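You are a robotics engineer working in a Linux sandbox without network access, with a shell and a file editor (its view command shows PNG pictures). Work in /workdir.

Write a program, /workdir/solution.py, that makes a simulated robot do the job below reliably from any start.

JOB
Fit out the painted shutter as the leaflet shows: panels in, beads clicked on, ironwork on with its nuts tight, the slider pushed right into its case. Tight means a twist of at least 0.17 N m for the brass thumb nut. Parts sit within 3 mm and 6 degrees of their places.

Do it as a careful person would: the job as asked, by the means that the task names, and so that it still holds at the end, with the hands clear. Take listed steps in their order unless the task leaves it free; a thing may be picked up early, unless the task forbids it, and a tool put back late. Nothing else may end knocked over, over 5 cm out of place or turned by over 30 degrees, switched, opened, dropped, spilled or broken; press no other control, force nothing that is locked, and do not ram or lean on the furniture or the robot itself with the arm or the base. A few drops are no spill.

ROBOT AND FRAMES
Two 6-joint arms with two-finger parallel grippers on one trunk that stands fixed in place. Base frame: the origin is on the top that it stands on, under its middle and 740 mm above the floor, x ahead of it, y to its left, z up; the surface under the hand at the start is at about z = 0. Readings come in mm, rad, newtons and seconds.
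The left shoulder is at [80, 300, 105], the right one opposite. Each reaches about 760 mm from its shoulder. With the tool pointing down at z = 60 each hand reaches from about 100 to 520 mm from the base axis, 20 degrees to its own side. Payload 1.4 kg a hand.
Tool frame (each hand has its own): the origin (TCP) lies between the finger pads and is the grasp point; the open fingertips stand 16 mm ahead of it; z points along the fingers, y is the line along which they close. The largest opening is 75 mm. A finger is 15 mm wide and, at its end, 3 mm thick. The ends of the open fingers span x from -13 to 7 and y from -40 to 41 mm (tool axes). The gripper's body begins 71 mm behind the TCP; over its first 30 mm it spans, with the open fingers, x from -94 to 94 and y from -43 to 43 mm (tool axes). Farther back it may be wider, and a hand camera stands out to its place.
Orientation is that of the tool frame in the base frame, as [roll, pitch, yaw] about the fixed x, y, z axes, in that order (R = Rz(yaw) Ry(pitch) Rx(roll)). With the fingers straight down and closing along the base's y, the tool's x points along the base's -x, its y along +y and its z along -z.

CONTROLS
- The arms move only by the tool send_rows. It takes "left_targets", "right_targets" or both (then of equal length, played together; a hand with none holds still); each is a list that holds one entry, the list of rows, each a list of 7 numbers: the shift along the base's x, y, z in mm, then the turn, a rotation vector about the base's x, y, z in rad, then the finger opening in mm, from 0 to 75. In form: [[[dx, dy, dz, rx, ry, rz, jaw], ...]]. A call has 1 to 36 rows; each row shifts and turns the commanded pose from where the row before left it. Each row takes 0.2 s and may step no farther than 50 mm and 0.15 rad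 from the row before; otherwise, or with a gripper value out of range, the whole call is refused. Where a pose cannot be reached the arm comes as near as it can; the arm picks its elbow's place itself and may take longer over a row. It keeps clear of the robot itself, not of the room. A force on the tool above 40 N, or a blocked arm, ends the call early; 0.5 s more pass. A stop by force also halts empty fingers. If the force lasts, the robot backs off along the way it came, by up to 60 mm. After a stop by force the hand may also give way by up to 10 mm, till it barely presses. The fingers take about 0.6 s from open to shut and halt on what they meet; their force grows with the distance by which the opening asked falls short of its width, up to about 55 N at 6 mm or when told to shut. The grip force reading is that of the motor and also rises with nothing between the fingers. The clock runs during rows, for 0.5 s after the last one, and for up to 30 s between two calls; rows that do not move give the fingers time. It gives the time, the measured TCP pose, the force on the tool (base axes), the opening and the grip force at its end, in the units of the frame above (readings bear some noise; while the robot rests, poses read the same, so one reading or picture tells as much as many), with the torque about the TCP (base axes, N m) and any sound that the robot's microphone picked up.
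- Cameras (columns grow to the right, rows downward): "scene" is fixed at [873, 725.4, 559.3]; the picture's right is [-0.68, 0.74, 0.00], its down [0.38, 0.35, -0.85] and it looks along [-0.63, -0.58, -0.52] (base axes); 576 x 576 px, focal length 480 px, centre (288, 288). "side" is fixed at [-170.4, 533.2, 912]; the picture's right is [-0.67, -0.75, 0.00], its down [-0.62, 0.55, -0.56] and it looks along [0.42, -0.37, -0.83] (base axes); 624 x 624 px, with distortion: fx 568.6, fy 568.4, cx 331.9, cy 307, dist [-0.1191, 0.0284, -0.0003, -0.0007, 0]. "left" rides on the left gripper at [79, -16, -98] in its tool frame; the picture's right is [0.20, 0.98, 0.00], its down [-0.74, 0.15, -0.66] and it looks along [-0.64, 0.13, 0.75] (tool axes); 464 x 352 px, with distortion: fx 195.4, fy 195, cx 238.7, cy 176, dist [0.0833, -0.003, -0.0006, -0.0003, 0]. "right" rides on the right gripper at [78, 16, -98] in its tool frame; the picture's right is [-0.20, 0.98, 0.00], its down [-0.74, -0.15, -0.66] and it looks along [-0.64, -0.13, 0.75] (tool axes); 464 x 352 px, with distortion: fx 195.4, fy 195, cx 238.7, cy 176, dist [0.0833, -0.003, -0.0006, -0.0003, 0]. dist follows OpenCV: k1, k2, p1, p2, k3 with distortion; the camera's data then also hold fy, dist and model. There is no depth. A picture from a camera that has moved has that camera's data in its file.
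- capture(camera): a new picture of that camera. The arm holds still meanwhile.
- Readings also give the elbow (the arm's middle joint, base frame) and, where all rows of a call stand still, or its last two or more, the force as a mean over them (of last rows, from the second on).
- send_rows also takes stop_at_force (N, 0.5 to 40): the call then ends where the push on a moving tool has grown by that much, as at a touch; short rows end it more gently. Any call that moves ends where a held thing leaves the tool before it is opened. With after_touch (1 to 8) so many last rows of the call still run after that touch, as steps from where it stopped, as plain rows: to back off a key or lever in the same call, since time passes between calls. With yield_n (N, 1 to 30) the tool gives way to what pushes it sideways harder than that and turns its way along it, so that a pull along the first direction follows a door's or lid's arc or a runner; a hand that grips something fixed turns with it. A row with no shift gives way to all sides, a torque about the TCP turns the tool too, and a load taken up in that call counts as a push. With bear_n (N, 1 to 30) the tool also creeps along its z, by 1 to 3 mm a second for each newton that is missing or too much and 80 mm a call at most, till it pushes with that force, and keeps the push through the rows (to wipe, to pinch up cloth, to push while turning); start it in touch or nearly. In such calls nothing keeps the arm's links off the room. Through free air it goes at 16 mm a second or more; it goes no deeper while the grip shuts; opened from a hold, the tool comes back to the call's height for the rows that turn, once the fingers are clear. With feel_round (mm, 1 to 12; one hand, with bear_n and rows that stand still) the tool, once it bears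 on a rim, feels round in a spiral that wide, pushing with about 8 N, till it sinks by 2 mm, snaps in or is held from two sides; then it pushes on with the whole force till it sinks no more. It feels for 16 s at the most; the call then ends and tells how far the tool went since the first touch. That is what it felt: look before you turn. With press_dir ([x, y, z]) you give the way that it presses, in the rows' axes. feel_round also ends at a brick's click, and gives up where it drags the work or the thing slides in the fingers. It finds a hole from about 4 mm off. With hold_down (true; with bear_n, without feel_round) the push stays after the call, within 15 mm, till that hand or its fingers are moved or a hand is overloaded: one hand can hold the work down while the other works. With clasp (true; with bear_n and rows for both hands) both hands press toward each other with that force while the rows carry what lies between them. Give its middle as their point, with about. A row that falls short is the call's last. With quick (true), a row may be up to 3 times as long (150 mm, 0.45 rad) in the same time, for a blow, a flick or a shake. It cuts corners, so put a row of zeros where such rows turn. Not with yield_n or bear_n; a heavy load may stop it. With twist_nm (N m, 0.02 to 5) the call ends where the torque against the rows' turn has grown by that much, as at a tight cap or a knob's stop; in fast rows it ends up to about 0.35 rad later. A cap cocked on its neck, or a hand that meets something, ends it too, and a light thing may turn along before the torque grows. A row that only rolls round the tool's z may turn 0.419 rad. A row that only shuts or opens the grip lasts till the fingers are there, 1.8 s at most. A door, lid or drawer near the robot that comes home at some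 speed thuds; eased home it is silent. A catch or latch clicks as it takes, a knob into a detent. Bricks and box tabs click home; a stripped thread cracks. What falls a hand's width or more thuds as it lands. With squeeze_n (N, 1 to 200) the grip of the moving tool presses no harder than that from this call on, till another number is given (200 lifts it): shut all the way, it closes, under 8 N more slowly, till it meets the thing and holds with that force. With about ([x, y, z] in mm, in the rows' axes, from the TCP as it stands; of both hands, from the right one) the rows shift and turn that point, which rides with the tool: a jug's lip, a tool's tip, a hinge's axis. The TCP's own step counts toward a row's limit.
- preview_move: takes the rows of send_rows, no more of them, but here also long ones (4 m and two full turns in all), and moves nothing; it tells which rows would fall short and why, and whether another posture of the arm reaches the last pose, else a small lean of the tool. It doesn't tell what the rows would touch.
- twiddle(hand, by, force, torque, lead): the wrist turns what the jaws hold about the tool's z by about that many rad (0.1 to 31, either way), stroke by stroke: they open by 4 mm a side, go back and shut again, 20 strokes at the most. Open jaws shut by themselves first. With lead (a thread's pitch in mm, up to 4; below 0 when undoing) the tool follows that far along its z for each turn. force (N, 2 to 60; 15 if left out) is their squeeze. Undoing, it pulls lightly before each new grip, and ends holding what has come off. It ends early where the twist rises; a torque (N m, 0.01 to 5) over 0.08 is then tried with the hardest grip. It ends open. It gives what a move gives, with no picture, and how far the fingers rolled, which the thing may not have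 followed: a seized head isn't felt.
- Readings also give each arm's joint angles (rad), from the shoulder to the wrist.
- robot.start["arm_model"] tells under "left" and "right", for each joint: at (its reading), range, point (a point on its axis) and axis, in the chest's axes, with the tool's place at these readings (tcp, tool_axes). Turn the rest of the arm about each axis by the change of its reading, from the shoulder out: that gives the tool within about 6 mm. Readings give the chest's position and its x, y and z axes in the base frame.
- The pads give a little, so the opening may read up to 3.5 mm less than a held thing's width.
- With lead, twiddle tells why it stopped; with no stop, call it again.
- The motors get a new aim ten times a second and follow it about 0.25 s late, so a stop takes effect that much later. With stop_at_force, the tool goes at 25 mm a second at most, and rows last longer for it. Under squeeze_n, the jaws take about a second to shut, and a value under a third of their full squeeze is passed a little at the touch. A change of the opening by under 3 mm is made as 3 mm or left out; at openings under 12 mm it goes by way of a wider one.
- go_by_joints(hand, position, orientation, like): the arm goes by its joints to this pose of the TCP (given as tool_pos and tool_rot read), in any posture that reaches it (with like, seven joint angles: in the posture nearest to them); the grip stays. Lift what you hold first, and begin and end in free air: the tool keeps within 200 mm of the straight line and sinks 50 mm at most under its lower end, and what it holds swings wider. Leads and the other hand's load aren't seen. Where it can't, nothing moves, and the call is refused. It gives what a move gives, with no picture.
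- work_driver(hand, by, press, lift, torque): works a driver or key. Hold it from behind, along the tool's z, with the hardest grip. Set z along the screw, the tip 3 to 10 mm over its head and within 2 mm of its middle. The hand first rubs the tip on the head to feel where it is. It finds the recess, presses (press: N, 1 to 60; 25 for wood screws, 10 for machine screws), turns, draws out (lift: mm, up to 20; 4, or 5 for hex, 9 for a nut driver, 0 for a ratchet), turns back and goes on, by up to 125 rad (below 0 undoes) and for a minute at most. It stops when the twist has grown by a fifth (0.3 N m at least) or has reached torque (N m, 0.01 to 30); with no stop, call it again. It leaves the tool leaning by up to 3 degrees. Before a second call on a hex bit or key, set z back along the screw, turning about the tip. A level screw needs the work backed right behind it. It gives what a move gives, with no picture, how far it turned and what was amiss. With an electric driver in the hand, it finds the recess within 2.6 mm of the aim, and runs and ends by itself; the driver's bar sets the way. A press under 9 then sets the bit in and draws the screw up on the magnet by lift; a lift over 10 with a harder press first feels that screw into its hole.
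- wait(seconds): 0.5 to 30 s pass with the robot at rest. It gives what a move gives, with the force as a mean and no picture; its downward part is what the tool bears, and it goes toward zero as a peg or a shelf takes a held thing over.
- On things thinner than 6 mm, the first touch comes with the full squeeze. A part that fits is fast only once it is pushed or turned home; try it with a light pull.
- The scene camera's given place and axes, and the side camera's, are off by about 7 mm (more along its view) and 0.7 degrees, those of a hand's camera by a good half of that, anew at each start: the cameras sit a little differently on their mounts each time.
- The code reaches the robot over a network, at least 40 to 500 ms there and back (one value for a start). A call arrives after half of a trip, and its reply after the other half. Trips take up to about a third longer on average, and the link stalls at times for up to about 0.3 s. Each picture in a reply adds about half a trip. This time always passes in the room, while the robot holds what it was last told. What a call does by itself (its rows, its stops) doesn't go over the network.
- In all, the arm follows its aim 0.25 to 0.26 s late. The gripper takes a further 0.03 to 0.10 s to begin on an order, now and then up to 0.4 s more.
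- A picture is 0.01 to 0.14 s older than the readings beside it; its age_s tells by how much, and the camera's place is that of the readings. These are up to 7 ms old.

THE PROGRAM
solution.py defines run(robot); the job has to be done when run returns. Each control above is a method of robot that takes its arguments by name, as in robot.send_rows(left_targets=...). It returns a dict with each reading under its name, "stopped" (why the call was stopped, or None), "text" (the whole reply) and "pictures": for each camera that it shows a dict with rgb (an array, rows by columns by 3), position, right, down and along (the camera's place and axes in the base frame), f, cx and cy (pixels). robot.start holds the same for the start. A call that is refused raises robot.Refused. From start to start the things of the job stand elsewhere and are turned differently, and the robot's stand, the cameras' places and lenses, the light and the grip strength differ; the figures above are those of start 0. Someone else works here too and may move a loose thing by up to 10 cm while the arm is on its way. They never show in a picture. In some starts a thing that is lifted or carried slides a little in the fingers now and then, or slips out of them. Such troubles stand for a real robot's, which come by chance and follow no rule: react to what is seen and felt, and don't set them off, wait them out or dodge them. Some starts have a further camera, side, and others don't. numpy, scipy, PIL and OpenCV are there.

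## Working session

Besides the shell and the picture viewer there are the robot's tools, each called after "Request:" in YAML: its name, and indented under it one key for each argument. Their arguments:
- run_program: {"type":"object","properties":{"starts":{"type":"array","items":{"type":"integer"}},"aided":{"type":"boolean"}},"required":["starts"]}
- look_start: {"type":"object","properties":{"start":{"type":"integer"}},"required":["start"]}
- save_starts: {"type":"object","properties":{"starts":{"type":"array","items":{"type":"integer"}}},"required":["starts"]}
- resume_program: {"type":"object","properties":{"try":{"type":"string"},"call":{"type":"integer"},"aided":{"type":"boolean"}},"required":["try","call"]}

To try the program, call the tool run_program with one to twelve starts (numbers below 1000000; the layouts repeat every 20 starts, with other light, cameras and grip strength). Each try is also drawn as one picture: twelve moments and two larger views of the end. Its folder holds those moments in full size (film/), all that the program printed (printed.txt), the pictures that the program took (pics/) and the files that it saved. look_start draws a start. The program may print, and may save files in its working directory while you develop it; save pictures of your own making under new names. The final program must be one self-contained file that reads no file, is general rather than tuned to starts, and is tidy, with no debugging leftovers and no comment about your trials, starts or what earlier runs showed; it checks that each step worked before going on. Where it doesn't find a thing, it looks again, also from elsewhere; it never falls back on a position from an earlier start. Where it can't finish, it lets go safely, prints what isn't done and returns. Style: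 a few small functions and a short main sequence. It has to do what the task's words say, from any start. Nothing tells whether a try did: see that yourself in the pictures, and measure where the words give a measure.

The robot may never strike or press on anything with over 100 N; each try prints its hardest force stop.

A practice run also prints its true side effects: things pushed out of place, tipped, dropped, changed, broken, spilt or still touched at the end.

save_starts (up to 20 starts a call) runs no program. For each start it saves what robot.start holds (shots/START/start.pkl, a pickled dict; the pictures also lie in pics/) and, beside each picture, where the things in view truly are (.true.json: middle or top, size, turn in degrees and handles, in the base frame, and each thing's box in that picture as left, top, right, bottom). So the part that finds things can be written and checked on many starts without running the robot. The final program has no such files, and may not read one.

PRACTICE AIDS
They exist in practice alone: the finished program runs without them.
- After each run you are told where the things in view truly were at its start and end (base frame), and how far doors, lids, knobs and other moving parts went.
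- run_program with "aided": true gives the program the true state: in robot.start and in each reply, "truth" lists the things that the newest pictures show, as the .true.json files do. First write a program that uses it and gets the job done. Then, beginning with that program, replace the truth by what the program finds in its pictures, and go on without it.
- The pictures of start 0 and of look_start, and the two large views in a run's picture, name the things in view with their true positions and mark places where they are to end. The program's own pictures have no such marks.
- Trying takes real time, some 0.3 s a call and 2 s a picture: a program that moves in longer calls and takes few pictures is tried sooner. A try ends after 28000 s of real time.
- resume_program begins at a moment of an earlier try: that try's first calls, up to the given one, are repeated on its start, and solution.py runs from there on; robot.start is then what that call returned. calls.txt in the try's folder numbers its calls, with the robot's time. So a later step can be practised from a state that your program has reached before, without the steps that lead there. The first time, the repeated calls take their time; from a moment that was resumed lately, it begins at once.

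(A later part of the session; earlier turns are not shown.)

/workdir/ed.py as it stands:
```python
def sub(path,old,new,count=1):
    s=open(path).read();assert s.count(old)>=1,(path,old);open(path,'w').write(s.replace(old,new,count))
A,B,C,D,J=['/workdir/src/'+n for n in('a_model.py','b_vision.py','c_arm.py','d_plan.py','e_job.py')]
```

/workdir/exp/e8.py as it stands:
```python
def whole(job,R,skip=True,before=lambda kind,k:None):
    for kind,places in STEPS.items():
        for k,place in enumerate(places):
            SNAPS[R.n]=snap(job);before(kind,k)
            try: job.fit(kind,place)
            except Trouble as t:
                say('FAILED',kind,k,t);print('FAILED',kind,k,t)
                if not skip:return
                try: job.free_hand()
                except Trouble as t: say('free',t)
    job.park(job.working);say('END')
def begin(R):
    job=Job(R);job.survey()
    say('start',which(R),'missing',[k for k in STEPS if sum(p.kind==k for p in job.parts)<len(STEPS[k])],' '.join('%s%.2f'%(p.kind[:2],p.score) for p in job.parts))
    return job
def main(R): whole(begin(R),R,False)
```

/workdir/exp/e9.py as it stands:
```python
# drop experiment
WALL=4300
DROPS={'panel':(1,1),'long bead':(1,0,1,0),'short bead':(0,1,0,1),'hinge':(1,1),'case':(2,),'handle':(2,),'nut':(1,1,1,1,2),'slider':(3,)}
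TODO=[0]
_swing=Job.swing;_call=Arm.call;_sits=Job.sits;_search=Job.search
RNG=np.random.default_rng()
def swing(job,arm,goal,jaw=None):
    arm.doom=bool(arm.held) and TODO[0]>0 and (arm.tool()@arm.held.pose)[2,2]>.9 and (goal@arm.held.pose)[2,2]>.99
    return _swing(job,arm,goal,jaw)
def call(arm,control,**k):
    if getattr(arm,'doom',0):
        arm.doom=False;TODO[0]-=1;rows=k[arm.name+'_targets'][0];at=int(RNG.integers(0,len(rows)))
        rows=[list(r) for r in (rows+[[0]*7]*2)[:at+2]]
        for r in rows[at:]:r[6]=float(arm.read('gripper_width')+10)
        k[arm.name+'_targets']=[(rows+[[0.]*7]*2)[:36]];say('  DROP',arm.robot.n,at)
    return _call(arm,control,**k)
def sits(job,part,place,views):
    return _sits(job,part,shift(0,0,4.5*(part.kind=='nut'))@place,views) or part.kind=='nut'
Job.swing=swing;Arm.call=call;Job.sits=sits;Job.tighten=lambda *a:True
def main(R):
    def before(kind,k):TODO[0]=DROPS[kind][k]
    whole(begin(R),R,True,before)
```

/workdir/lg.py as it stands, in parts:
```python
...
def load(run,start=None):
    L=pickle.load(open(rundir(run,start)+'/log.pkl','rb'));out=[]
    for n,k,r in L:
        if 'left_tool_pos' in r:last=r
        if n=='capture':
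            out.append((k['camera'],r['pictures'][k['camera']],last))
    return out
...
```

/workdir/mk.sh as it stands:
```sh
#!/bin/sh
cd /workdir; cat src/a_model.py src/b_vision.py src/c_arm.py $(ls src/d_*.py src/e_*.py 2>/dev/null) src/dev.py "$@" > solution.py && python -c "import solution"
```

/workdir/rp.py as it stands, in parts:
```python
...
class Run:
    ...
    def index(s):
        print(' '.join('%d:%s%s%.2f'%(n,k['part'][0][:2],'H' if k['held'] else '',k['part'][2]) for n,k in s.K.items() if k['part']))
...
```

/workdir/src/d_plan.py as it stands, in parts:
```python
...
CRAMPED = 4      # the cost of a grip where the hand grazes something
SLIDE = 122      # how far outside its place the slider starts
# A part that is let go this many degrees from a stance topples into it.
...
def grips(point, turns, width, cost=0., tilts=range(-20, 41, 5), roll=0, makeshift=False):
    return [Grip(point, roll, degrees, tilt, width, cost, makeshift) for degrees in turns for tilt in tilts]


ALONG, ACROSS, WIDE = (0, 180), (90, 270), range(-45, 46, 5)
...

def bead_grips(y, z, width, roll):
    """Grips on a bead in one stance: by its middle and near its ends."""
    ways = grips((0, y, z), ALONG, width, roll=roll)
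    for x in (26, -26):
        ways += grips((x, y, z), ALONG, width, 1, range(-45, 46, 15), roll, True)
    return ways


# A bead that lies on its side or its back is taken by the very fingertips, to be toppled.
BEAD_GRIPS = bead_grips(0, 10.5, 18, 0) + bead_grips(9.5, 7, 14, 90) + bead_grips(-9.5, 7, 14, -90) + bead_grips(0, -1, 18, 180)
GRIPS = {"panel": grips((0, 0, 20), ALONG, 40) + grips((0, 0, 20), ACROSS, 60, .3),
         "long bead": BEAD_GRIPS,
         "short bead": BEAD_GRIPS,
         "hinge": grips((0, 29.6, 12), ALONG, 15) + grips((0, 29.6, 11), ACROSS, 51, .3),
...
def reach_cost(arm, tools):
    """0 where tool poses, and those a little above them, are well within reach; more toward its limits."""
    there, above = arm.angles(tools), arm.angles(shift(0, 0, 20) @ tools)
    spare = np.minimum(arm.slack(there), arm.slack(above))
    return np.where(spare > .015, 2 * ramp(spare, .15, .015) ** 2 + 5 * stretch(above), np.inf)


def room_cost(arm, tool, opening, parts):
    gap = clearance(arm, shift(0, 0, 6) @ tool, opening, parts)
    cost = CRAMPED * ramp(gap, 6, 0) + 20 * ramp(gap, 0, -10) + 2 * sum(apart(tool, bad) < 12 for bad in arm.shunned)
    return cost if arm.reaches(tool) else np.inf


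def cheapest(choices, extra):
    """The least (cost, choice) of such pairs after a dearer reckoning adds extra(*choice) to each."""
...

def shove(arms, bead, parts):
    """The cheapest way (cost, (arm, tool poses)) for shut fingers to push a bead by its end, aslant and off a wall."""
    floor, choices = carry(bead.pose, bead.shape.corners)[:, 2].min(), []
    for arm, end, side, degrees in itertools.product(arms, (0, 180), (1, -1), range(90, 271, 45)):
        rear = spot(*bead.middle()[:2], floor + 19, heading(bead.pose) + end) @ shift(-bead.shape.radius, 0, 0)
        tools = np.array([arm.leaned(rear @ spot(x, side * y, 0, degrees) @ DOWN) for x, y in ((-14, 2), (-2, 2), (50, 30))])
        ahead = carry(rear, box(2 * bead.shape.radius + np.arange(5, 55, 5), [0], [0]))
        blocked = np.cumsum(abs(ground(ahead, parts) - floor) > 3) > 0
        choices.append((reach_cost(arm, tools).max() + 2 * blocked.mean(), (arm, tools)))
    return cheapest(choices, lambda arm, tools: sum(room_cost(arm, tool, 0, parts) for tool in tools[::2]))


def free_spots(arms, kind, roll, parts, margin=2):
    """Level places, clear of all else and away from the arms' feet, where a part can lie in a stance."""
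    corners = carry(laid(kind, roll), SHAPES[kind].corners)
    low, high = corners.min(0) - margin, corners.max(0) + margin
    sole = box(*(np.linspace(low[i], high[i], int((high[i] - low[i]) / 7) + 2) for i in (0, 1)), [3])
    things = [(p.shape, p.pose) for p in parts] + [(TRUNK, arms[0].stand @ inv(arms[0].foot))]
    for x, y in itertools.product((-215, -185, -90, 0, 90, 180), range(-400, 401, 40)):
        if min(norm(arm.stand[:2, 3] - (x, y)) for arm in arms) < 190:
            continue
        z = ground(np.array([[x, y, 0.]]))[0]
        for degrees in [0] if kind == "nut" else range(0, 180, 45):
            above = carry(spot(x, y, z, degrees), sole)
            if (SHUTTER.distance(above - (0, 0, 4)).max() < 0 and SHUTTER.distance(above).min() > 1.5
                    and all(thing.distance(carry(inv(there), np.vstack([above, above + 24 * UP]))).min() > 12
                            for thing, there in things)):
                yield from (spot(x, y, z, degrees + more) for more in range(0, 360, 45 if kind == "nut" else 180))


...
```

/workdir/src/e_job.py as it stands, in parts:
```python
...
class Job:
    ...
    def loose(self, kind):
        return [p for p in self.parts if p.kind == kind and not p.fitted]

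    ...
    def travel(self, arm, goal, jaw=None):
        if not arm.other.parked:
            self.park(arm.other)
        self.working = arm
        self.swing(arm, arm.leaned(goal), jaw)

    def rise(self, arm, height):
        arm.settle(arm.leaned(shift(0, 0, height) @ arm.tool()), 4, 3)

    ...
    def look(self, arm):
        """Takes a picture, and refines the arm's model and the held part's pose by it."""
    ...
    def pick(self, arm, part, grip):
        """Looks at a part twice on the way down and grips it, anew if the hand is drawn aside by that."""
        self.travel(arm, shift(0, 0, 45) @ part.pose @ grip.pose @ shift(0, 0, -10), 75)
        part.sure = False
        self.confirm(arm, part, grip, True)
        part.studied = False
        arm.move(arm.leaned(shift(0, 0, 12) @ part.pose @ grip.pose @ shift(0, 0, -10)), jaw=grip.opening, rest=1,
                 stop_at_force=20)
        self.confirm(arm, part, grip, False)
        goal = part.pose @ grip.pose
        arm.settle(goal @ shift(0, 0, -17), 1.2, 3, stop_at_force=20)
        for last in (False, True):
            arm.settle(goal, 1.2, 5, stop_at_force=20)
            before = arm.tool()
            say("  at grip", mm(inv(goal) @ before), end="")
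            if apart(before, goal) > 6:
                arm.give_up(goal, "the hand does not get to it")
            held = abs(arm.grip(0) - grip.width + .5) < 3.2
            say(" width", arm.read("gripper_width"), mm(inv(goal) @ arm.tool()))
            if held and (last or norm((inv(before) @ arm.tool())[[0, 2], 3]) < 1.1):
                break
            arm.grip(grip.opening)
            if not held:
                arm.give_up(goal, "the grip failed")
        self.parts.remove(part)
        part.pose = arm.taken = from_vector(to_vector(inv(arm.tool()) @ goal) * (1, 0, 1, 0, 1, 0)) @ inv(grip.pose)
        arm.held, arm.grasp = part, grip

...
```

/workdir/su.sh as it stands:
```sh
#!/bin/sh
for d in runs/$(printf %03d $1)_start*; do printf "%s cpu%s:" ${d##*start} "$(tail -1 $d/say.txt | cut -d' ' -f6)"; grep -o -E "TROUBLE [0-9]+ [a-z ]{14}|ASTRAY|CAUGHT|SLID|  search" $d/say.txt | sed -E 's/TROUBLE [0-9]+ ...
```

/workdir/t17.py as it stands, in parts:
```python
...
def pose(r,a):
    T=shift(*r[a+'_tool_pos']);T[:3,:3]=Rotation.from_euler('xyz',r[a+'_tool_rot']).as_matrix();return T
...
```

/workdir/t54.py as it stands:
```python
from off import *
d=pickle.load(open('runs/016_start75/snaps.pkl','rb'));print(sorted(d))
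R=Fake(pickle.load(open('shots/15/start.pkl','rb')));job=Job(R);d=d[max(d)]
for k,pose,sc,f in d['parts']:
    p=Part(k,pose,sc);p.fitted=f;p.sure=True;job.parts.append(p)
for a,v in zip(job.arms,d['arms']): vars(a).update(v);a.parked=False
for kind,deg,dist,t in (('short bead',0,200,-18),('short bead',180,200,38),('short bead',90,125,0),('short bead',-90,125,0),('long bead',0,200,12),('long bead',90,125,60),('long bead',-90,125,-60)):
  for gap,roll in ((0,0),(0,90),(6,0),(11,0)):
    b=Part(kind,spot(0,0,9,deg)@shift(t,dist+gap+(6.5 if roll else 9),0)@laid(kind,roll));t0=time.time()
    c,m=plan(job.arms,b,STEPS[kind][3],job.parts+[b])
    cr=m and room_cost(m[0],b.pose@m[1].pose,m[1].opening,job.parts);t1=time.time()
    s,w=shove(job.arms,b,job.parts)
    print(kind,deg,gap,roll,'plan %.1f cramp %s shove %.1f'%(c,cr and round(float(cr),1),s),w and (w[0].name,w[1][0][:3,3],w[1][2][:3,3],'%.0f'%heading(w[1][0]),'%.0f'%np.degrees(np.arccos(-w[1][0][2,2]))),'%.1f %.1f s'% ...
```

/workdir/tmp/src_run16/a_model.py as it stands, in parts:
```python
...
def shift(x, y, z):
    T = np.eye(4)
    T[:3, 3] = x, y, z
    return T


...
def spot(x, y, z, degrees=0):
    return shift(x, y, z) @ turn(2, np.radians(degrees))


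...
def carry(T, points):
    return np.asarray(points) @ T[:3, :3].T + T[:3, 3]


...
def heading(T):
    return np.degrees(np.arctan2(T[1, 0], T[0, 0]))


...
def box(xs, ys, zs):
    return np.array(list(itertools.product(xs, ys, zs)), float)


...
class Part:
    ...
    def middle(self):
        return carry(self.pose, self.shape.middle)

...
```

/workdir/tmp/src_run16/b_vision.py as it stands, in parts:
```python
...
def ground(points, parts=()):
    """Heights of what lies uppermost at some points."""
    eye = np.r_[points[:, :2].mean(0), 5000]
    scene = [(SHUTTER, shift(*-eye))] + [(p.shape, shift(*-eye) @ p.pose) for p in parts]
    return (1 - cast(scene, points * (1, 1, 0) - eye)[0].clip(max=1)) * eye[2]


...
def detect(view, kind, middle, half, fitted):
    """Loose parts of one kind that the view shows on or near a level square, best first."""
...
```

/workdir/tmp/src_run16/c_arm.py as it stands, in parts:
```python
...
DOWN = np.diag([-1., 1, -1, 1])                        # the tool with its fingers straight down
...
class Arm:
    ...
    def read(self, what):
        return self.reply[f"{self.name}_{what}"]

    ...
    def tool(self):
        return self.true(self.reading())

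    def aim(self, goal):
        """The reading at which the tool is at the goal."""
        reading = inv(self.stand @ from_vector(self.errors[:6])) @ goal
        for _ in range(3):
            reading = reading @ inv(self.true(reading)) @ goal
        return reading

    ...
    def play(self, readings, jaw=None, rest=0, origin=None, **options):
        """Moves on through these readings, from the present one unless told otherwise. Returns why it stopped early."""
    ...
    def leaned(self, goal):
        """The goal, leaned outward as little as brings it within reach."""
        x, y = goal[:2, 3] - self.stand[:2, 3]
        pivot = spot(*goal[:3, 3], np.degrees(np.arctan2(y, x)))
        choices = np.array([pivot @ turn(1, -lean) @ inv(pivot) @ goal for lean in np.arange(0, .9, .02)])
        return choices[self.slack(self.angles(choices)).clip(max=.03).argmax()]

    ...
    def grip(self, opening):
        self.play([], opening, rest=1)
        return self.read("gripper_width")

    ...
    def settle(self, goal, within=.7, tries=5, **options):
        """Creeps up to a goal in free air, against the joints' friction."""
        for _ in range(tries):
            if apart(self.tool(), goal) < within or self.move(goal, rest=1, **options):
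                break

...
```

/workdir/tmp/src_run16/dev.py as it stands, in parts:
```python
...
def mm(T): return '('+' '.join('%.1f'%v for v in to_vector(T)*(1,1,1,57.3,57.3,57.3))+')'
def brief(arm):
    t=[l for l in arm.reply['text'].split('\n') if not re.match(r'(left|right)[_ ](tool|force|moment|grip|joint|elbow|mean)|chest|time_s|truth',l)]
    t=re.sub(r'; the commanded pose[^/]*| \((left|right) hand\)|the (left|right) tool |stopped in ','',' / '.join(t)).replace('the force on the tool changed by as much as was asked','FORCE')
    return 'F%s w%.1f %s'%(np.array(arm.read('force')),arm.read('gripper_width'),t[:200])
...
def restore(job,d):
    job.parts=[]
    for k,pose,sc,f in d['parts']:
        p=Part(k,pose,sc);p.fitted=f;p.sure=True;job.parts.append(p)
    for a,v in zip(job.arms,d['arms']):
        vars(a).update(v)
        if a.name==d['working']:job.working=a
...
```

```bash
cd /workdir && python -c "
import pickle;print(sorted(pickle.load(open('runs/017_start4/snaps.pkl','rb'))))"; grep -m2 locate runs/017_start4/say.txt; sed -n '58,70p' runs/017_start4/calls.txt | cut -c1-100; grep -l restore exp/*.py; grep -h -B2 -A6 restore exp/e9.py 2>/dev/null | head -30
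```

```text
[62, 196]
  locate 0.80 68 short bead 3 0.79 0.05 0.80 (19.3 209.5 8.9 0.4 -0.2 -0.0)
  locate 0.84 85 short bead 3 0.84 0.84 0.84 0.19 (-7.9 212.8 8.9 0.4 -0.1 4.6)
58 119.1 s send_rows
59 120.1 s send_rows
60 122.9 s send_rows
61 123.7 s send_rows
62 124.9 s send_rows
63 127.6 s send_rows
64 127.7 s capture
65 130.9 s send_rows
66 131.0 s capture
67 134.1 s send_rows
68 134.2 s capture
69 137.2 s preview_move
70 137.3 s preview_move
```

```bash
cd /workdir && for s in 4 9 3 0; do echo "--- $s"; grep -E "=====|SHOVE|locate|TROUBLE|FAILED|NO ROOM|result|Error" runs/017_start$s/say.txt | sed -E 's/([0-9])\.[0-9]([ )])/\1\2/g; s/-0\b/0/g; s/  */ /g; s/(locate [0-9.]+ [0-9]+) [a-z ]+[0-9] [0-9. ]*/\1 /; s/ F\[.*//' | cut -c1-90 | awk '/=====/{n++} n>=2' | head -16; done
```

```text
--- 4
===== long bead to wall 90 0 6 (-145 0 9 0 0 90)
 locate 0.91 202 (-134 -1 8 -1 -1 89)
 SHOVE 211 left (-136 -85 28 180 0 0) (0 0 0 0 0 0)
 locate 0.92 221 (-135 26 8 -1 0 88)
 SHOVE 230 left (-139 -57 28 180 -1 0) (0 0 1 0 0 0)
 locate 0.90 241 (-136 54 8 -1 0 88)
 SHOVE 248 right (-136 138 28 180 -2 0) (0 0 0 0 0 0)
 locate 0.86 258 (-136 29 8 -1 -1 90)
 SHOVE 266 left (-138 -55 28 126 127 0) (0 0 0 0 0 0)
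 locate 0.92 276 (-135 48 8 0 -1 89)
 SHOVE 285 left (-138 -35 28 180 -1 0) (0 0 0 0 0 0)
 locate 0.89 295 (-136 55 8 -1 -1 89)
 SHOVE 302 left (-139 -28 28 166 67 0) (0 0 0 0 0 0)
 locate 0.87 311 (-134 77 8 -1 -1 90)
 SHOVE 321 right (-136 161 27 180 0 0) (0 0 0 0 0 0)
 locate 0.84 332 (-135 53 8 -1 -1 90)
--- 9
--- 3
===== short bead to wall 0 0 0 (20 230 9 0 0 0)
 locate 0.89 65 (20 210 8 1 0 0)
 SHOVE 73 left (76 212 28 127 -127 0) (0 0 0 0 0 0)
 locate 0.84 82 (-16 214 8 0 0 8)
 SHOVE 88 left (39 225 28 56 170 0) (0 0 0 0 0 0)
 locate 0.85 97 (-34 212 8 0 0 4)
 SHOVE 102 left (-90 209 28 132 -122 0) (1 1 -8 0 0 0)
 locate 0.88 110 (-34 212 8 0 0 4)
 SHOVE 115 left (-91 210 28 132 -122 0) (0 2 -8 0 0 0)
 locate 0.86 123 (-34 212 8 0 0 4)
 SHOVE 130 left (21 218 28 132 -122 0) (0 0 1 0 0 0)
 locate 0.83 142 (-37 223 9 0 0 15)
 result 174 0.91 1.00 (0 0 0 0 0 0)
NO ROOM short bead 180
NO ROOM short bead -90
--- 0
===== long bead to wall 90 0 6 (-145 0 9 0 0 90)
 locate 0.89 266 (-134 -4 8 -1 -1 90)
 SHOVE 274 right (-136 -89 27 180 0 0) (0 0 0 0 0 0)
 locate 0.75 284 (-136 20 8 -1 -1 88)
 SHOVE 290 left (-139 -64 27 167 67 0) (0 0 0 0 0 0)
 locate 0.77 299 (-134 37 8 -1 -1 90)
 SHOVE 308 right (-136 -46 28 180 0 0) (0 0 0 0 0 0)
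 locate 0.82 319 (-136 68 9 0 0 88)
 SHOVE 324 left (-140 -15 28 167 67 0) (0 0 0 0 0 0)
 locate 0.78 333 (-135 89 9 -1 -1 89)
 SHOVE 339 left (-137 4 28 127 127 0) (0 0 0 0 0 0)
 locate 0.80 348 (-136 101 9 -1 0 88)
 SHOVE 354 left (-141 16 28 167 66 0) (0 0 0 0 0 0)
 locate 0.77 363 (-143 101 8 -1 -1 82)
 SHOVE 369 left (-157 17 27 170 57 0) (0 0 0 0 0 0)
 locate 0.79 378 (-148 101 8 -1 -1 77)
```

```bash
cd /workdir && cat > exp/e14.py <<'E'
def main(R):
    job=Job(R);restore(job,SNAP)
    for a in job.arms:a.reply=R.start
    arm=job.arms[0];bead=min(job.loose('short bead'),key=lambda p:abs(p.pose[1,3]-209));bead.pose=spot(19.3,209.5,9)
    rear=spot(19.3,209.5,28,180)@shift(-40,0,0);side=-1
    tools=[rear@spot(x,side*y,0,side*PHI)@shift(OPEN/2,side*5,0)@spot(0,0,0,side*90)@DOWN for x,y in PATH]
    job.travel(arm,shift(0,0,45)@tools[0],75);job.look(arm);arm.grip(OPEN)
    arm.settle(shift(0,0,16)@tools[0],1.2,3,stop_at_force=15);arm.settle(tools[0],1.2,3,stop_at_force=15)
    print(mm(inv(tools[0])@arm.tool()),brief(arm))
    arm.play([arm.aim(t) for t in tools[1:]],stop_at_force=10)
    print(mm(inv(tools[-1])@arm.tool()),brief(arm));job.look(arm)
    job.rise(arm,50);arm.grip(75);v=job.look(arm)
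    for p in detect(v,'short bead',(0,220,9),100,[]):print('%.2f'%p.score,mm(p.pose))
E
cat > mk14.sh <<'E'
#!/bin/sh
python - "$1" <<'P'
import pickle,sys
d=pickle.load(open('/workdir/runs/017_start4/snaps.pkl','rb'))[62]
open('/workdir/exp/e14a.py','w').write('SNAP=pickle.loads(%r)\n'%pickle.dumps(d)+sys.argv[1]+'\n')
P
./mk.sh exp/e14a.py ${2:-exp/e14.py}
E
chmod +x mk14.sh; ./mk14.sh 'PHI,OPEN,PATH=20,56,((-8,-4),(0,-4),(50,24))'
```

```text
(no output)
```

Request:
resume_program:
  try: "017_start4"
  call: 62
  aided: true

```text
start 4: the program ran to its end; ended at 125 s after 0 calls; force stops 0; side effects: none; picture: runs/018_start4/film.png
truly, at the start (base frame, mm): orange shutter panel middle [232.0, 390.0, 20.0], turned 81.0 degrees; orange shutter panel middle [361.0, 347.0, 20.0], turned -90.0 degrees; black shutter hinge middle [482.0, 360.0, 17.0], turned -90.0 degrees; black shutter hinge middle [482.0, 252.0, 17.0], turned -90.0 degrees; black bow handle middle [512.0, 70.0, 31.0], turned -90.0 degrees; black tower bolt case middle [512.0, -139.0, 18.0], turned -90.0 degrees; tower bolt slider middle [512.0, -352.0, 26.0], turned -90.0 degrees; long teal bead strip middle [302.0, -340.0, 16.0], turned -90.0 degrees; long teal bead strip middle [350.0, -340.0, 16.0], turned -90.0 degrees; long teal bead strip middle [398.0, -340.0, 16.0], turned -90.0 degrees; long teal bead strip middle [446.0, -340.0, 16.0], turned -90.0 degrees; short teal bead strip middle [239.0, 255.0, 16.0], turned -90.0 degrees; short teal bead strip middle [239.0, 208.0, 16.0], turned -90.0 degrees; short teal bead strip middle [361.0, 255.0, 16.0], turned -90.0 degrees; short teal bead strip middle [361.0, 208.0, 16.0], turned -90.0 degrees;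 brass thumb nut middle [240.0, -398.0, 19.0], turned -56.0 degrees
truly, at the end (base frame, mm): orange shutter panel middle [232.0, 390.0, 20.0], turned 82.0 degrees; orange shutter panel middle [361.0, 347.0, 20.0], turned -90.0 degrees; black shutter hinge middle [482.0, 360.0, 17.0], turned -90.0 degrees; black shutter hinge middle [482.0, 252.0, 17.0], turned -90.0 degrees; black bow handle middle [512.0, 70.0, 31.0], turned -90.0 degrees; black tower bolt case middle [512.0, -139.0, 18.0], turned -90.0 degrees; tower bolt slider middle [512.0, -353.0, 26.0], turned -90.0 degrees; long teal bead strip middle [302.0, -340.0, 16.0], turned -90.0 degrees; long teal bead strip middle [350.0, -340.0, 16.0], turned -90.0 degrees; long teal bead strip middle [398.0, -340.0, 16.0], turned -90.0 degrees; long teal bead strip middle [446.0, -340.0, 16.0], turned -90.0 degrees; short teal bead strip middle [239.0, 255.0, 16.0], turned -90.0 degrees; short teal bead strip middle [239.0, 208.0, 16.0], turned -90.0 degrees; short teal bead strip middle [361.0, 255.0, 16.0], turned -90.0 degrees; short teal bead strip middle [346.0, 174.0, 16.0], turned -90.0 degrees; brass thumb nut middle [240.0, -398.0, 19.0], turned -56.0 degrees
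CRASH
```

```bash
cd /workdir && tail -8 runs/018_start4/say.txt | cut -c1-200
```

```text
    self.arms = [Arm(robot, name, self.sounds) for name in ("left", "right")]
                 ~~~^^^^^^^^^^^^^^^^^^^^^^^^^^
  File "solution.py", line 799, in __init__
    self.mount = self.given_mount = inv(self.foot @ self.reading()) @ View(robot.start["pictures"][name]).pose
                                                                           ~~~~~~~~~~~~~~~~~~~~~~~^^^^^^
KeyError: 'left'

calls 0 previews 0 cpu 0 waited 0 wall 0 sim 0 MB 96
```

```bash
cd /workdir && sed -i "s/^    job=Job(R);restore(job,SNAP)/    R.start={**R.start,'pictures':dict.fromkeys(('left','right'),R.capture(camera='left')['pictures']['left'])}\n    job=Job(R);restore(job,SNAP)/" exp/e14.py && ./mk14.sh 'PHI,OPEN,PATH=20,56,((-8,-4),(0,-4),(50,24))'
```

```text
(no output)
```

Request:
resume_program:
  try: "017_start4"
  call: 62
  aided: true

```text
start 4: the program ran to its end; ended at 141 s after 13 calls; force stops 0; side effects: none; picture: runs/019_start4/film.png
truly, at the start (base frame, mm): orange shutter panel middle [232.0, 390.0, 20.0], turned 81.0 degrees; orange shutter panel middle [361.0, 347.0, 20.0], turned -90.0 degrees; black shutter hinge middle [482.0, 360.0, 17.0], turned -90.0 degrees; black shutter hinge middle [482.0, 252.0, 17.0], turned -90.0 degrees; black bow handle middle [512.0, 70.0, 31.0], turned -90.0 degrees; black tower bolt case middle [512.0, -139.0, 18.0], turned -90.0 degrees; tower bolt slider middle [512.0, -352.0, 26.0], turned -90.0 degrees; long teal bead strip middle [302.0, -340.0, 16.0], turned -90.0 degrees; long teal bead strip middle [350.0, -340.0, 16.0], turned -90.0 degrees; long teal bead strip middle [398.0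, -340.0, 16.0], turned -90.0 degrees; long teal bead strip middle [446.0, -340.0, 16.0], turned -90.0 degrees; short teal bead strip middle [239.0, 255.0, 16.0], turned -90.0 degrees; short teal bead strip middle [239.0, 208.0, 16.0], turned -90.0 degrees; short teal bead strip middle [361.0, 255.0, 16.0], turned -90.0 degrees; short teal bead strip middle [361.0, 208.0, 16.0], turned -90.0 degrees; brass thumb nut middle [240.0, -398.0, 19.0], turned -56.0 degrees
truly, at the end (base frame, mm): orange shutter panel middle [232.0, 390.0, 20.0], turned 82.0 degrees; orange shutter panel middle [361.0, 347.0, 20.0], turned -90.0 degrees; black shutter hinge middle [482.0, 360.0, 17.0], turned -90.0 degrees; black shutter hinge middle [482.0, 252.0, 17.0], turned -90.0 degrees; black bow handle middle [512.0, 70.0, 31.0], turned -90.0 degrees; black tower bolt case middle [512.0, -139.0, 18.0], turned -90.0 degrees; tower bolt slider middle [512.0, -353.0, 26.0], turned -90.0 degrees; long teal bead strip middle [302.0, -340.0, 16.0], turned -90.0 degrees; long teal bead strip middle [350.0, -340.0, 16.0], turned -90.0 degrees; long teal bead strip middle [398.0, -340.0, 16.0], turned -90.0 degrees; long teal bead strip middle [446.0, -340.0, 16.0], turned -90.0 degrees; short teal bead strip middle [239.0, 255.0, 16.0], turned -90.0 degrees; short teal bead strip middle [239.0, 208.0, 16.0], turned -90.0 degrees; short teal bead strip middle [361.0, 255.0, 16.0], turned -90.0 degrees; short teal bead strip middle [302.0, 180.0, 16.0], turned -80.0 degrees; brass thumb nut middle [240.0, -398.0, 19.0], turned -56.0 degrees
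(0.1 -0.2 -0.2 0.4 -0.2 0.0) F[-0.7 -0.7  0.4] w56.5 
(0.1 -0.9 1.0 -0.1 0.2 -0.2) F[ 1.  -0.3  0.1] w56.5 
0.84 (-24.5 215.7 9.0 -0.1 -0.0 9.6)
0.69 (-88.4 243.6 8.9 0.1 -0.0 0.1)
0.29 (25.3 290.8 9.0 0.0 0.0 0.5)
0.23 (-67.1 290.5 9.0 -0.0 -0.1 179.7)
```

```bash
cd /workdir && ./mk14.sh 'PHI,OPEN,PATH=20,56,((-8,-4),(0,-4),(60,19))'
```

```text
(no output)
```

Request:
resume_program:
  try: "017_start4"
  call: 62

```text
start 4: the program ran to its end; ended at 143 s after 15 calls; force stops 0; side effects: none; picture: runs/020_start4/film.png
truly, at the start (base frame, mm): orange shutter panel middle [232.0, 390.0, 20.0], turned 81.0 degrees; orange shutter panel middle [361.0, 347.0, 20.0], turned -90.0 degrees; black shutter hinge middle [482.0, 360.0, 17.0], turned -90.0 degrees; black shutter hinge middle [482.0, 252.0, 17.0], turned -90.0 degrees; black bow handle middle [512.0, 70.0, 31.0], turned -90.0 degrees; black tower bolt case middle [512.0, -139.0, 18.0], turned -90.0 degrees; tower bolt slider middle [512.0, -352.0, 26.0], turned -90.0 degrees; long teal bead strip middle [302.0, -340.0, 16.0], turned -90.0 degrees; long teal bead strip middle [350.0, -340.0, 16.0], turned -90.0 degrees; long teal bead strip middle [398.0, -340.0, 16.0], turned -90.0 degrees; long teal bead strip middle [446.0, -340.0, 16.0], turned -90.0 degrees; short teal bead strip middle [239.0, 255.0, 16.0], turned -90.0 degrees; short teal bead strip middle [239.0, 208.0, 16.0], turned -90.0 degrees; short teal bead strip middle [361.0, 255.0, 16.0], turned -90.0 degrees; short teal bead strip middle [361.0, 208.0, 16.0], turned -90.0 degrees; brass thumb nut middle [240.0, -398.0, 19.0], turned -56.0 degrees
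truly, at the end (base frame, mm): orange shutter panel middle [232.0, 390.0, 20.0], turned 82.0 degrees; orange shutter panel middle [361.0, 347.0, 20.0], turned -90.0 degrees; black shutter hinge middle [482.0, 360.0, 17.0], turned -90.0 degrees; black shutter hinge middle [482.0, 252.0, 17.0], turned -90.0 degrees; black bow handle middle [512.0, 70.0, 31.0], turned -90.0 degrees; black tower bolt case middle [512.0, -139.0, 18.0], turned -90.0 degrees; tower bolt slider middle [512.0, -353.0, 26.0], turned -90.0 degrees; long teal bead strip middle [302.0, -340.0, 16.0], turned -90.0 degrees; long teal bead strip middle [350.0, -340.0, 16.0], turned -90.0 degrees; long teal bead strip middle [398.0, -340.0, 16.0], turned -90.0 degrees; long teal bead strip middle [446.0, -340.0, 16.0], turned -90.0 degrees; short teal bead strip middle [239.0, 255.0, 16.0], turned -90.0 degrees; short teal bead strip middle [233.0, 208.0, 16.0], turned -88.0 degrees; short teal bead strip middle [361.0, 255.0, 16.0], turned -90.0 degrees; short teal bead strip middle [290.0, 180.0, 16.0], turned -81.0 degrees; brass thumb nut middle [240.0, -398.0, 19.0], turned -56.0 degrees
(0.1 0.9 -0.4 0.1 -0.1 -0.2) F[ 0.7 -1.5  0.3] w56.5 
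(0.1 -4.2 -0.6 1.1 0.1 -0.5) F[ 1.5 -0.5  1.6] w56.4 
0.87 (-36.8 215.1 8.9 -0.1 -0.0 9.0)
0.71 (-94.9 243.9 8.9 0.1 -0.0 1.6)
0.25 (24.1 290.6 9.0 0.0 0.0 0.3)
0.14 (-72.1 244.6 9.0 0.0 0.0 1.7)
0.08 (-85.6 266.6 18.1 51.0 92.2 92.2)
0.02 (-108.1 306.2 18.2 50.9 92.3 92.3)
```

```bash
cd /workdir && ./mk14.sh 'PHI,OPEN,PATH=35,36,((-8,-3),(0,-3),(22,15),(14,-3),(20,-3),(42,15))'
```

```text
(no output)
```

Request:
resume_program:
  try: "017_start4"
  call: 62

```text
start 4: the program ran to its end; ended at 141 s after 13 calls; force stops 0; side effects: none; picture: runs/021_start4/film.png
truly, at the start (base frame, mm): orange shutter panel middle [232.0, 390.0, 20.0], turned 81.0 degrees; orange shutter panel middle [361.0, 347.0, 20.0], turned -90.0 degrees; black shutter hinge middle [482.0, 360.0, 17.0], turned -90.0 degrees; black shutter hinge middle [482.0, 252.0, 17.0], turned -90.0 degrees; black bow handle middle [512.0, 70.0, 31.0], turned -90.0 degrees; black tower bolt case middle [512.0, -139.0, 18.0], turned -90.0 degrees; tower bolt slider middle [512.0, -352.0, 26.0], turned -90.0 degrees; long teal bead strip middle [302.0, -340.0, 16.0], turned -90.0 degrees; long teal bead strip middle [350.0, -340.0, 16.0], turned -90.0 degrees; long teal bead strip middle [398.0, -340.0, 16.0], turned -90.0 degrees; long teal bead strip middle [446.0, -340.0, 16.0], turned -90.0 degrees; short teal bead strip middle [239.0, 255.0, 16.0], turned -90.0 degrees; short teal bead strip middle [239.0, 208.0, 16.0], turned -90.0 degrees; short teal bead strip middle [361.0, 255.0, 16.0], turned -90.0 degrees; short teal bead strip middle [361.0, 208.0, 16.0], turned -90.0 degrees; brass thumb nut middle [240.0, -398.0, 19.0], turned -56.0 degrees
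truly, at the end (base frame, mm): orange shutter panel middle [232.0, 390.0, 20.0], turned 82.0 degrees; orange shutter panel middle [361.0, 347.0, 20.0], turned -90.0 degrees; black shutter hinge middle [482.0, 360.0, 17.0], turned -90.0 degrees; black shutter hinge middle [482.0, 252.0, 17.0], turned -90.0 degrees; black bow handle middle [512.0, 70.0, 31.0], turned -90.0 degrees; black tower bolt case middle [512.0, -139.0, 18.0], turned -90.0 degrees; tower bolt slider middle [512.0, -353.0, 26.0], turned -90.0 degrees; long teal bead strip middle [302.0, -340.0, 16.0], turned -90.0 degrees; long teal bead strip middle [350.0, -340.0, 16.0], turned -90.0 degrees; long teal bead strip middle [398.0, -340.0, 16.0], turned -90.0 degrees; long teal bead strip middle [446.0, -340.0, 16.0], turned -90.0 degrees; short teal bead strip middle [239.0, 255.0, 16.0], turned -90.0 degrees; short teal bead strip middle [239.0, 208.0, 16.0], turned -90.0 degrees; short teal bead strip middle [361.0, 255.0, 16.0], turned -90.0 degrees; short teal bead strip middle [306.0, 180.0, 16.0], turned -81.0 degrees; brass thumb nut middle [240.0, -398.0, 19.0], turned -56.0 degrees
(0.1 0.4 0.9 -0.3 -0.2 -0.2) F[-0.2 -0.8  0.4] w35.5 
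(-1.8 -1.6 1.7 -0.0 0.0 -0.4) F[ 1.1 -0.3  0.1] w35.5 
0.82 (-20.9 215.6 9.1 -0.1 -0.0 9.2)
0.77 (-88.6 243.9 9.1 0.1 0.0 -0.1)
0.75 (34.1 290.8 9.0 0.1 0.0 0.1)
0.69 (-88.5 291.1 9.0 0.1 0.0 -0.2)
0.16 (-65.3 291.0 9.0 0.0 0.0 -0.2)
0.05 (-90.0 270.3 9.0 0.0 -0.0 89.5)
```

```bash
cd /workdir && python - <<'E'
from ed import *
s=open(D).read();i=s.index('def shove(');j=s.index('def free_spots(')
s=s[:i]+'''def shove(arms, bead, parts):
    """The cheapest way (cost, (arm, tool poses)) for a finger's pad to push a bead by its end, aslant and off a wall."""
    corners, choices = carry(bead.pose, bead.shape.corners), []
    floor = corners[:, 2].min()
    for arm, end, side in itertools.product(arms, (0, 180), (1, -1)):
        along = spot(*bead.middle()[:2], floor + 19, heading(bead.pose) + end)
        length, width, _ = carry(inv(along), corners).max(0)
        hand = spot(0, 0, 0, 20 * side) @ spot(SHOVING / 2, 5 * side, 0, 90 * side) @ DOWN    # from the pad's edge
        tools = np.array([arm.leaned(along @ shift(x - length, (y - width) * side, 0) @ hand)
                          for x, y in ((-8, 4.5), (0, 4.5), (48, 31))])
        blocked = np.cumsum(abs(ground(carry(along, box(length + np.arange(5, 55, 5), [0], [0])), parts) - floor) > 3) > 0
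        choices.append((reach_cost(arm, tools).max() + blocked.mean(), (arm, tools)))
    return cheapest(choices, lambda arm, tools: room_cost(arm, shift(0, 0, -5) @ tools[0], SHOVING, parts)
                    + room_cost(arm, tools[-1], SHOVING, [p for p in parts if p.fitted]))


'''+s[j:]
open(D,'w').write(s)
sub(D,'''SLIDE = 122 ''','''SHOVING = 56     # the fingers' opening while one of them pushes a bead
SLIDE = 122 ''')
sub(D,'''def bead_grips(y, z, width, roll):
    """Grips on a bead in one stance: by its middle and near its ends."""
    ways = grips((0, y, z), ALONG, width, roll=roll)
    for x in (26, -26):
        ways += grips((x, y, z), ALONG, width, 1, range(-45, 46, 15), roll, True)
    return ways


# A bead that lies on its side or its back is taken by the very fingertips, to be toppled.
BEAD_GRIPS = bead_grips(0, 10.5, 18, 0) + bead_grips(9.5, 7, 14, 90) + bead_grips(-9.5, 7, 14, -90) + bead_grips(0, -1, 18, 180)
''','''def bead_grips(end):
    """Grips on a bead's middle and near its ends. On its side or its back it is taken by the very fingertips, to be toppled."""
    ways = []
    for y, z, width, roll in ((0, 10.5, 18, 0), (9.5, 7, 14, 90), (-9.5, 7, 14, -90), (0, -1, 18, 180)):
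        ways += grips((0, y, z), ALONG, width, roll=roll)
        for x in (end, -end):
            ways += grips((x, y, z), ALONG, width, 1, range(-45, 46, 15), roll, True)
    return ways


''')
sub(D,'''"long bead": BEAD_GRIPS,
         "short bead": BEAD_GRIPS,''','''"long bead": bead_grips(52),
         "short bead": bead_grips(28),''')
sub(J,'''        arm.grip(0)
        arm.shunned''','''        arm.grip(SHOVING)
        arm.shunned''')
E
timeout 560 python t54.py 2>&1 | sed 's/array//g; s/  */ /g' | cut -c1-130 | grep -v " 6 0 plan"
```

```text
[30, 58, 88, 121, 157, 191, 222, 253, 283]
short bead 0 0 0 plan 14.4 cramp 14.4 shove 2.1 ('left', ([-41. , 219.2, 28.6]), ([ 15. , 245.7, 28.6]), '-70', '0') 2.9 0.0 s
short bead 0 0 90 plan 13.1 cramp 9.9 shove 2.2 ('left', ([-41. , 219. , 28.6]), ([ 15. , 245.5, 28.6]), '-70', '0') 5.0 0.0 s
short bead 0 11 0 plan 6.0 cramp 6.0 shove 0.0 ('left', ([-41. , 230.2, 28.6]), ([ 15. , 256.7, 28.6]), '-70', '0') 2.9 0.0 s
short bead 180 0 0 plan 10.7 cramp 9.4 shove 3.0 ('right', ([ -15. , -219.2, 28.6]), ([ -71. , -245.7, 28.6]), '110', '0') 5.6 0.0
short bead 180 0 90 plan 13.5 cramp 9.9 shove 3.1 ('right', ([ -15. , -219. , 28.6]), ([ -71. , -245.5, 28.6]), '110', '0') 9.3 0.
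short bead 180 11 0 plan 4.9 cramp 4.4 shove 0.0 ('right', ([ -15. , -230.2, 28.6]), ([ -71. , -256.7, 28.6]), '110', '0') 5.2 0.0
short bead 90 0 0 plan 14.4 cramp 14.4 shove 2.1 ('left', ([-144.2, -23. , 28.6]), ([-170.7, 33. , 28.6]), '20', '0') 4.1 0.0 s
short bead 90 0 90 plan 13.5 cramp 9.9 shove 2.2 ('left', ([-144. , -23. , 28.6]), ([-170.5, 33. , 28.6]), '20', '0') 7.2 0.0 s
short bead 90 11 0 plan 6.0 cramp 6.0 shove 0.0 ('left', ([-155.2, -23. , 28.6]), ([-181.7, 33. , 28.6]), '20', '0') 3.9 0.0 s
short bead -90 0 0 plan 14.4 cramp 14.4 shove 19.0 ('left', ([144.2, 23. , 28.6]), ([170.7, -33. , 28.6]), '-160', '0') 4.9 0.0 s
short bead -90 0 90 plan 13.3 cramp 9.9 shove 18.7 ('left', ([144. , 23. , 28.6]), ([170.5, -33. , 28.6]), '-160', '0') 8.0 0.0 s
short bead -90 11 0 plan 6.0 cramp 6.0 shove 26.0 ('left', ([155.2, -23. , 28.6]), ([181.7, 33. , 28.6]), '160', '0') 4.9 0.0 s
long bead 0 0 0 plan 14.4 cramp 14.4 shove 3.1 ('left', ([-40. , 219.2, 28.6]), ([ 16. , 245.7, 28.6]), '-70', '0') 1.4 0.0 s
long bead 0 0 90 plan 13.3 cramp 9.9 shove 3.2 ('left', ([-40. , 219. , 28.6]), ([ 16. , 245.5, 28.6]), '-70', '0') 2.8 0.0 s
long bead 0 11 0 plan 6.0 cramp 6.0 shove 0.0 ('left', ([-40. , 230.2, 28.6]), ([ 16. , 256.7, 28.6]), '-70', '0') 1.4 0.0 s
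long bead 90 0 0 plan 14.4 cramp 14.4 shove 2.3 ('left', ([-144.2, 8. , 28.6]), ([-170.7, 64. , 28.6]), '20', '0') 2.3 0.0 s
long bead 90 0 90 plan 13.5 cramp 9.9 shove 2.4 ('left', ([-144. , 8. , 28.6]), ([-170.5, 64. , 28.6]), '20', '0') 4.7 0.0 s
long bead 90 11 0 plan 6.0 cramp 6.0 shove 0.0 ('left', ([-155.2, 8. , 28.6]), ([-181.7, 64. , 28.6]), '20', '0') 2.3 0.0 s
long bead -90 0 0 plan 14.4 cramp 14.4 shove 21.5 ('left', ([144.2, 8. , 28.6]), ([170.7, 64. , 28.6]), '160', '0') 2.4 0.0 s
long bead -90 0 90 plan 13.5 cramp 9.9 shove 21.3 ('left', ([144. , 8. , 28.6]), ([170.5, 64. , 28.6]), '160', '0') 4.7 0.0 s
long bead -90 11 0 plan 6.0 cramp 6.0 shove 25.5 ('left', ([155.2, 8. , 28.6]), ([181.7, 64. , 28.6]), '160', '0') 2.5 0.0 s
```

```bash
cd /workdir && python - <<'E'
s=open('exp/e13.py').read();i=s.index('CASES=');j=s.index('def main')
s=s[:i]+'''CASES=[[(S,0,90,0),(L,90,0,0),(S,0,0,2)],
       [(S,90,0,1),(S,0,-90,0),(L,90,0,2)],
       [(S,0,0,0),(S,0,0,3),(L,0,0,0)],
       [(S,0,0,1),(L,90,0,1),(S,0,90,0)]]
'''+s[j:]
open('exp/e13.py','w').write(s+'WALL=1500\n')
E
./mk.sh exp/e8.py exp/e13.py
```

```text
(no output)
```

Request:
run_program:
  starts: [4,9,2,3]
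  aided: true

```text
start 4: the program ran to its end; ended at 1119 s after 977 calls; force stops 20, the hardest at 52 N; side effects: none; picture: runs/022_start4/film.png
truly, at the start (base frame, mm): orange shutter panel middle [232.0, 390.0, 20.0], turned 81.0 degrees; orange shutter panel middle [361.0, 347.0, 20.0], turned -90.0 degrees; black shutter hinge middle [482.0, 360.0, 17.0], turned -90.0 degrees; black shutter hinge middle [482.0, 252.0, 17.0], turned -90.0 degrees; black bow handle middle [512.0, 70.0, 31.0], turned -90.0 degrees; black tower bolt case middle [512.0, -139.0, 18.0], turned -90.0 degrees; tower bolt slider middle [512.0, -352.0, 26.0], turned -90.0 degrees; long teal bead strip middle [302.0, -340.0, 16.0], turned -90.0 degrees; long teal bead strip middle [350.0, -340.0, 16.0], turned -90.0 degrees; long teal bead strip middle [398.0, -340.0, 16.0], turned -90.0 degrees; long teal bead strip middle [446.0, -340.0, 16.0], turned -90.0 degrees; short teal bead strip middle [239.0, 255.0, 16.0], turned -90.0 degrees; short teal bead strip middle [239.0, 208.0, 16.0], turned -90.0 degrees; short teal bead strip middle [361.0, 255.0, 16.0], turned -90.0 degrees; short teal bead strip middle [361.0, 208.0, 16.0], turned -90.0 degrees; brass thumb nut middle [240.0, -398.0, 19.0], turned -56.0 degrees
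truly, at the end (base frame, mm): orange shutter panel middle [232.0, 390.0, 20.0], turned 81.0 degrees; orange shutter panel middle [361.0, 347.0, 20.0], turned -90.0 degrees; black shutter hinge middle [482.0, 360.0, 17.0], turned -90.0 degrees; black shutter hinge middle [482.0, 252.0, 17.0], turned -90.0 degrees; black bow handle middle [512.0, 70.0, 31.0], turned -90.0 degrees; black tower bolt case middle [512.0, -139.0, 18.0], turned -90.0 degrees; tower bolt slider middle [512.0, -353.0, 26.0], turned -90.0 degrees; long teal bead strip middle [377.0, 49.0, 44.0], turned -90.0 degrees; long teal bead strip middle [350.0, -340.0, 16.0], turned -90.0 degrees; long teal bead strip middle [398.0, -340.0, 16.0], turned -90.0 degrees; long teal bead strip middle [446.0, -340.0, 16.0], turned -90.0 degrees; short teal bead strip middle [239.0, 255.0, 16.0], turned -90.0 degrees; short teal bead strip middle [239.0, 208.0, 16.0], turned -90.0 degrees; short teal bead strip middle [361.0, 255.0, 16.0], turned -90.0 degrees; short teal bead strip middle [365.0, 173.0, 16.0], turned -90.0 degrees; brass thumb nut middle [240.0, -398.0, 19.0], turned -56.0 degrees

start 9: the program ran to its end; ended at 1312 s after 1347 calls; force stops 18, the hardest at 56 N; side effects: none; picture: runs/022_start9/film.png
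truly, at the start (base frame, mm): orange shutter panel middle [217.0, 445.0, 20.0], turned -22.0 degrees; orange shutter panel middle [361.0, 447.0, 20.0], turned -90.0 degrees; black shutter hinge middle [488.0, 503.0, 17.0], turned 69.0 degrees; black shutter hinge middle [495.0, 362.0, 17.0], turned 90.0 degrees; black bow handle middle [512.0, 170.0, 31.0], turned -90.0 degrees; black tower bolt case middle [512.0, -39.0, 18.0], turned -90.0 degrees; tower bolt slider middle [512.0, -252.0, 26.0], turned -90.0 degrees; long teal bead strip middle [302.0, -240.0, 16.0], turned -90.0 degrees; long teal bead strip middle [350.0, -240.0, 16.0], turned -90.0 degrees; long teal bead strip middle [398.0, -240.0, 16.0], turned -90.0 degrees; long teal bead strip middle [446.0, -240.0, 16.0], turned -90.0 degrees; short teal bead strip middle [239.0, 355.0, 16.0], turned -90.0 degrees; short teal bead strip middle [239.0, 308.0, 16.0], turned -90.0 degrees; short teal bead strip middle [361.0, 355.0, 16.0], turned -90.0 degrees; short teal bead strip middle [361.0, 308.0, 16.0], turned -90.0 degrees; brass thumb nut middle [210.0, -331.0, 19.0], turned 176.0 degrees
truly, at the end (base frame, mm): orange shutter panel middle [217.0, 445.0, 20.0], turned -22.0 degrees; orange shutter panel middle [361.0, 447.0, 20.0], turned -90.0 degrees; black shutter hinge middle [488.0, 504.0, 17.0], turned 69.0 degrees; black shutter hinge middle [495.0, 362.0, 17.0], turned 90.0 degrees; black bow handle middle [512.0, 170.0, 31.0], turned -90.0 degrees; black tower bolt case middle [512.0, -39.0, 18.0], turned -90.0 degrees; tower bolt slider middle [512.0, -252.0, 26.0], turned -90.0 degrees; long teal bead strip middle [189.0, -7.0, 16.0], turned -90.0 degrees; long teal bead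 strip middle [350.0, -240.0, 16.0], turned -90.0 degrees; long teal bead strip middle [398.0, -240.0, 16.0], turned -90.0 degrees; long teal bead strip middle [446.0, -240.0, 16.0], turned -90.0 degrees; short teal bead strip middle [239.0, 355.0, 16.0], turned -90.0 degrees; short teal bead strip middle [328.0, -80.0, 44.0], turned 91.0 degrees; short teal bead strip middle [361.0, 360.0, 16.0], turned -92.0 degrees; short teal bead strip middle [328.0, 40.0, 44.0], turned 89.0 degrees; brass thumb nut middle [210.0, -331.0, 19.0], turned 176.0 degrees
OVERTIME

start 2: the program ran to its end; ended at 920 s after 834 calls; force stops 0; side effects: none; picture: runs/022_start2/film.png
truly, at the start (base frame, mm): orange shutter panel middle [239.0, 447.0, 20.0], turned -90.0 degrees; orange shutter panel middle [361.0, 447.0, 20.0], turned -90.0 degrees; black shutter hinge middle [490.0, 493.0, 17.0], turned -97.0 degrees; black shutter hinge middle [476.0, 370.0, 17.0], turned 118.0 degrees; black bow handle middle [501.0, 170.0, 31.0], turned 99.0 degrees; black tower bolt case middle [512.0, -39.0, 18.0], turned -90.0 degrees; tower bolt slider middle [504.0, -242.0, 26.0], turned 69.0 degrees; long teal bead strip middle [302.0, -240.0, 16.0], turned -90.0 degrees; long teal bead strip middle [350.0, -240.0, 16.0], turned -90.0 degrees; long teal bead strip middle [398.0, -240.0, 16.0], turned -90.0 degrees; long teal bead strip middle [446.0, -240.0, 16.0], turned -90.0 degrees; short teal bead strip middle [219.0, 331.0, 16.0], turned 17.0 degrees; short teal bead strip middle [164.0, 187.0, 9.0], turned -153.0 degrees; short teal bead strip middle [361.0, 355.0, 16.0], turned -90.0 degrees; short teal bead strip middle [350.0, 306.0, 16.0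], turned 83.0 degrees; brass thumb nut middle [247.0, -307.0, 19.0], turned -143.0 degrees
truly, at the end (base frame, mm): orange shutter panel middle [239.0, 447.0, 20.0], turned -90.0 degrees; orange shutter panel middle [361.0, 447.0, 20.0], turned -90.0 degrees; black shutter hinge middle [490.0, 493.0, 17.0], turned -97.0 degrees; black shutter hinge middle [476.0, 370.0, 17.0], turned 118.0 degrees; black bow handle middle [501.0, 170.0, 31.0], turned 99.0 degrees; black tower bolt case middle [512.0, -39.0, 18.0], turned -90.0 degrees; tower bolt slider middle [504.0, -242.0, 26.0], turned 69.0 degrees; long teal bead strip middle [377.0, 150.0, 44.0], turned -90.0 degrees; long teal bead strip middle [350.0, -240.0, 16.0], turned -90.0 degrees; long teal bead strip middle [398.0, -240.0, 16.0], turned -90.0 degrees; long teal bead strip middle [446.0, -240.0, 16.0], turned -90.0 degrees; short teal bead strip middle [327.0, 40.0, 44.0], turned -90.0 degrees; short teal bead strip middle [164.0, 187.0, 9.0], turned -153.0 degrees; short teal bead strip middle [361.0, 355.0, 16.0], turned -90.0 degrees; short teal bead strip middle [327.0, -80.0, 44.0], turned -90.0 degrees; brass thumb nut middle [247.0, -307.0, 19.0], turned -142.0 degrees

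start 3: the program ran to its end; ended at 478 s after 755 calls; force stops 0; side effects: none; picture: runs/022_start3/film.png
truly, at the start (base frame, mm): orange shutter panel middle [241.0, 449.0, 20.0], turned -7.0 degrees; orange shutter panel middle [361.0, 497.0, 20.0], turned -90.0 degrees; black shutter hinge middle [522.0, 512.0, 17.0], turned 76.0 degrees; black shutter hinge middle [482.0, 402.0, 17.0], turned -90.0 degrees; black bow handle middle [512.0, 220.0, 31.0], turned -90.0 degrees; black tower bolt case middle [506.0, -73.0, 18.0], turned -85.0 degrees; tower bolt slider middle [510.0, -262.0, 26.0], turned -87.0 degrees; long teal bead strip middle [302.0, -190.0, 16.0], turned -90.0 degrees; long teal bead strip middle [350.0, -190.0, 16.0], turned -90.0 degrees; long teal bead strip middle [398.0, -190.0, 16.0], turned -90.0 degrees; long teal bead strip middle [446.0, -190.0, 16.0], turned -90.0 degrees; short teal bead strip middle [156.0, 298.0, 12.0], turned -29.0 degrees; short teal bead strip middle [239.0, 358.0, 16.0], turned -90.0 degrees; short teal bead strip middle [437.0, 560.0, 16.0], turned 14.0 degrees; short teal bead strip middle [361.0, 358.0, 16.0], turned -90.0 degrees; brass thumb nut middle [219.0, -271.0, 19.0], turned -87.0 degrees
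truly, at the end (base frame, mm): orange shutter panel middle [241.0, 449.0, 20.0], turned -7.0 degrees; orange shutter panel middle [361.0, 497.0, 20.0], turned -90.0 degrees; black shutter hinge middle [523.0, 511.0, 17.0], turned 76.0 degrees; black shutter hinge middle [482.0, 402.0, 17.0], turned -90.0 degrees; black bow handle middle [512.0, 220.0, 31.0], turned -90.0 degrees; black tower bolt case middle [506.0, -73.0, 18.0], turned -85.0 degrees; tower bolt slider middle [510.0, -263.0, 26.0], turned -87.0 degrees; long teal bead strip middle [377.0, 199.0, 44.0], turned -90.0 degrees; long teal bead strip middle [350.0, -190.0, 16.0], turned -90.0 degrees; long teal bead strip middle [398.0, -190.0, 16.0], turned -90.0 degrees; long teal bead strip middle [446.0, -190.0, 16.0], turned -90.0 degrees; short teal bead strip middle [156.0, 298.0, 12.0], turned -29.0 degrees; short teal bead strip middle [239.0, 358.0, 16.0], turned -90.0 degrees; short teal bead strip middle [437.0, 560.0, 16.0], turned 14.0 degrees; short teal bead strip middle [327.0, -31.0, 44.0], turned -91.0 degrees; brass thumb nut middle [219.0, -271.0, 19.0], turned -87.0 degrees
```

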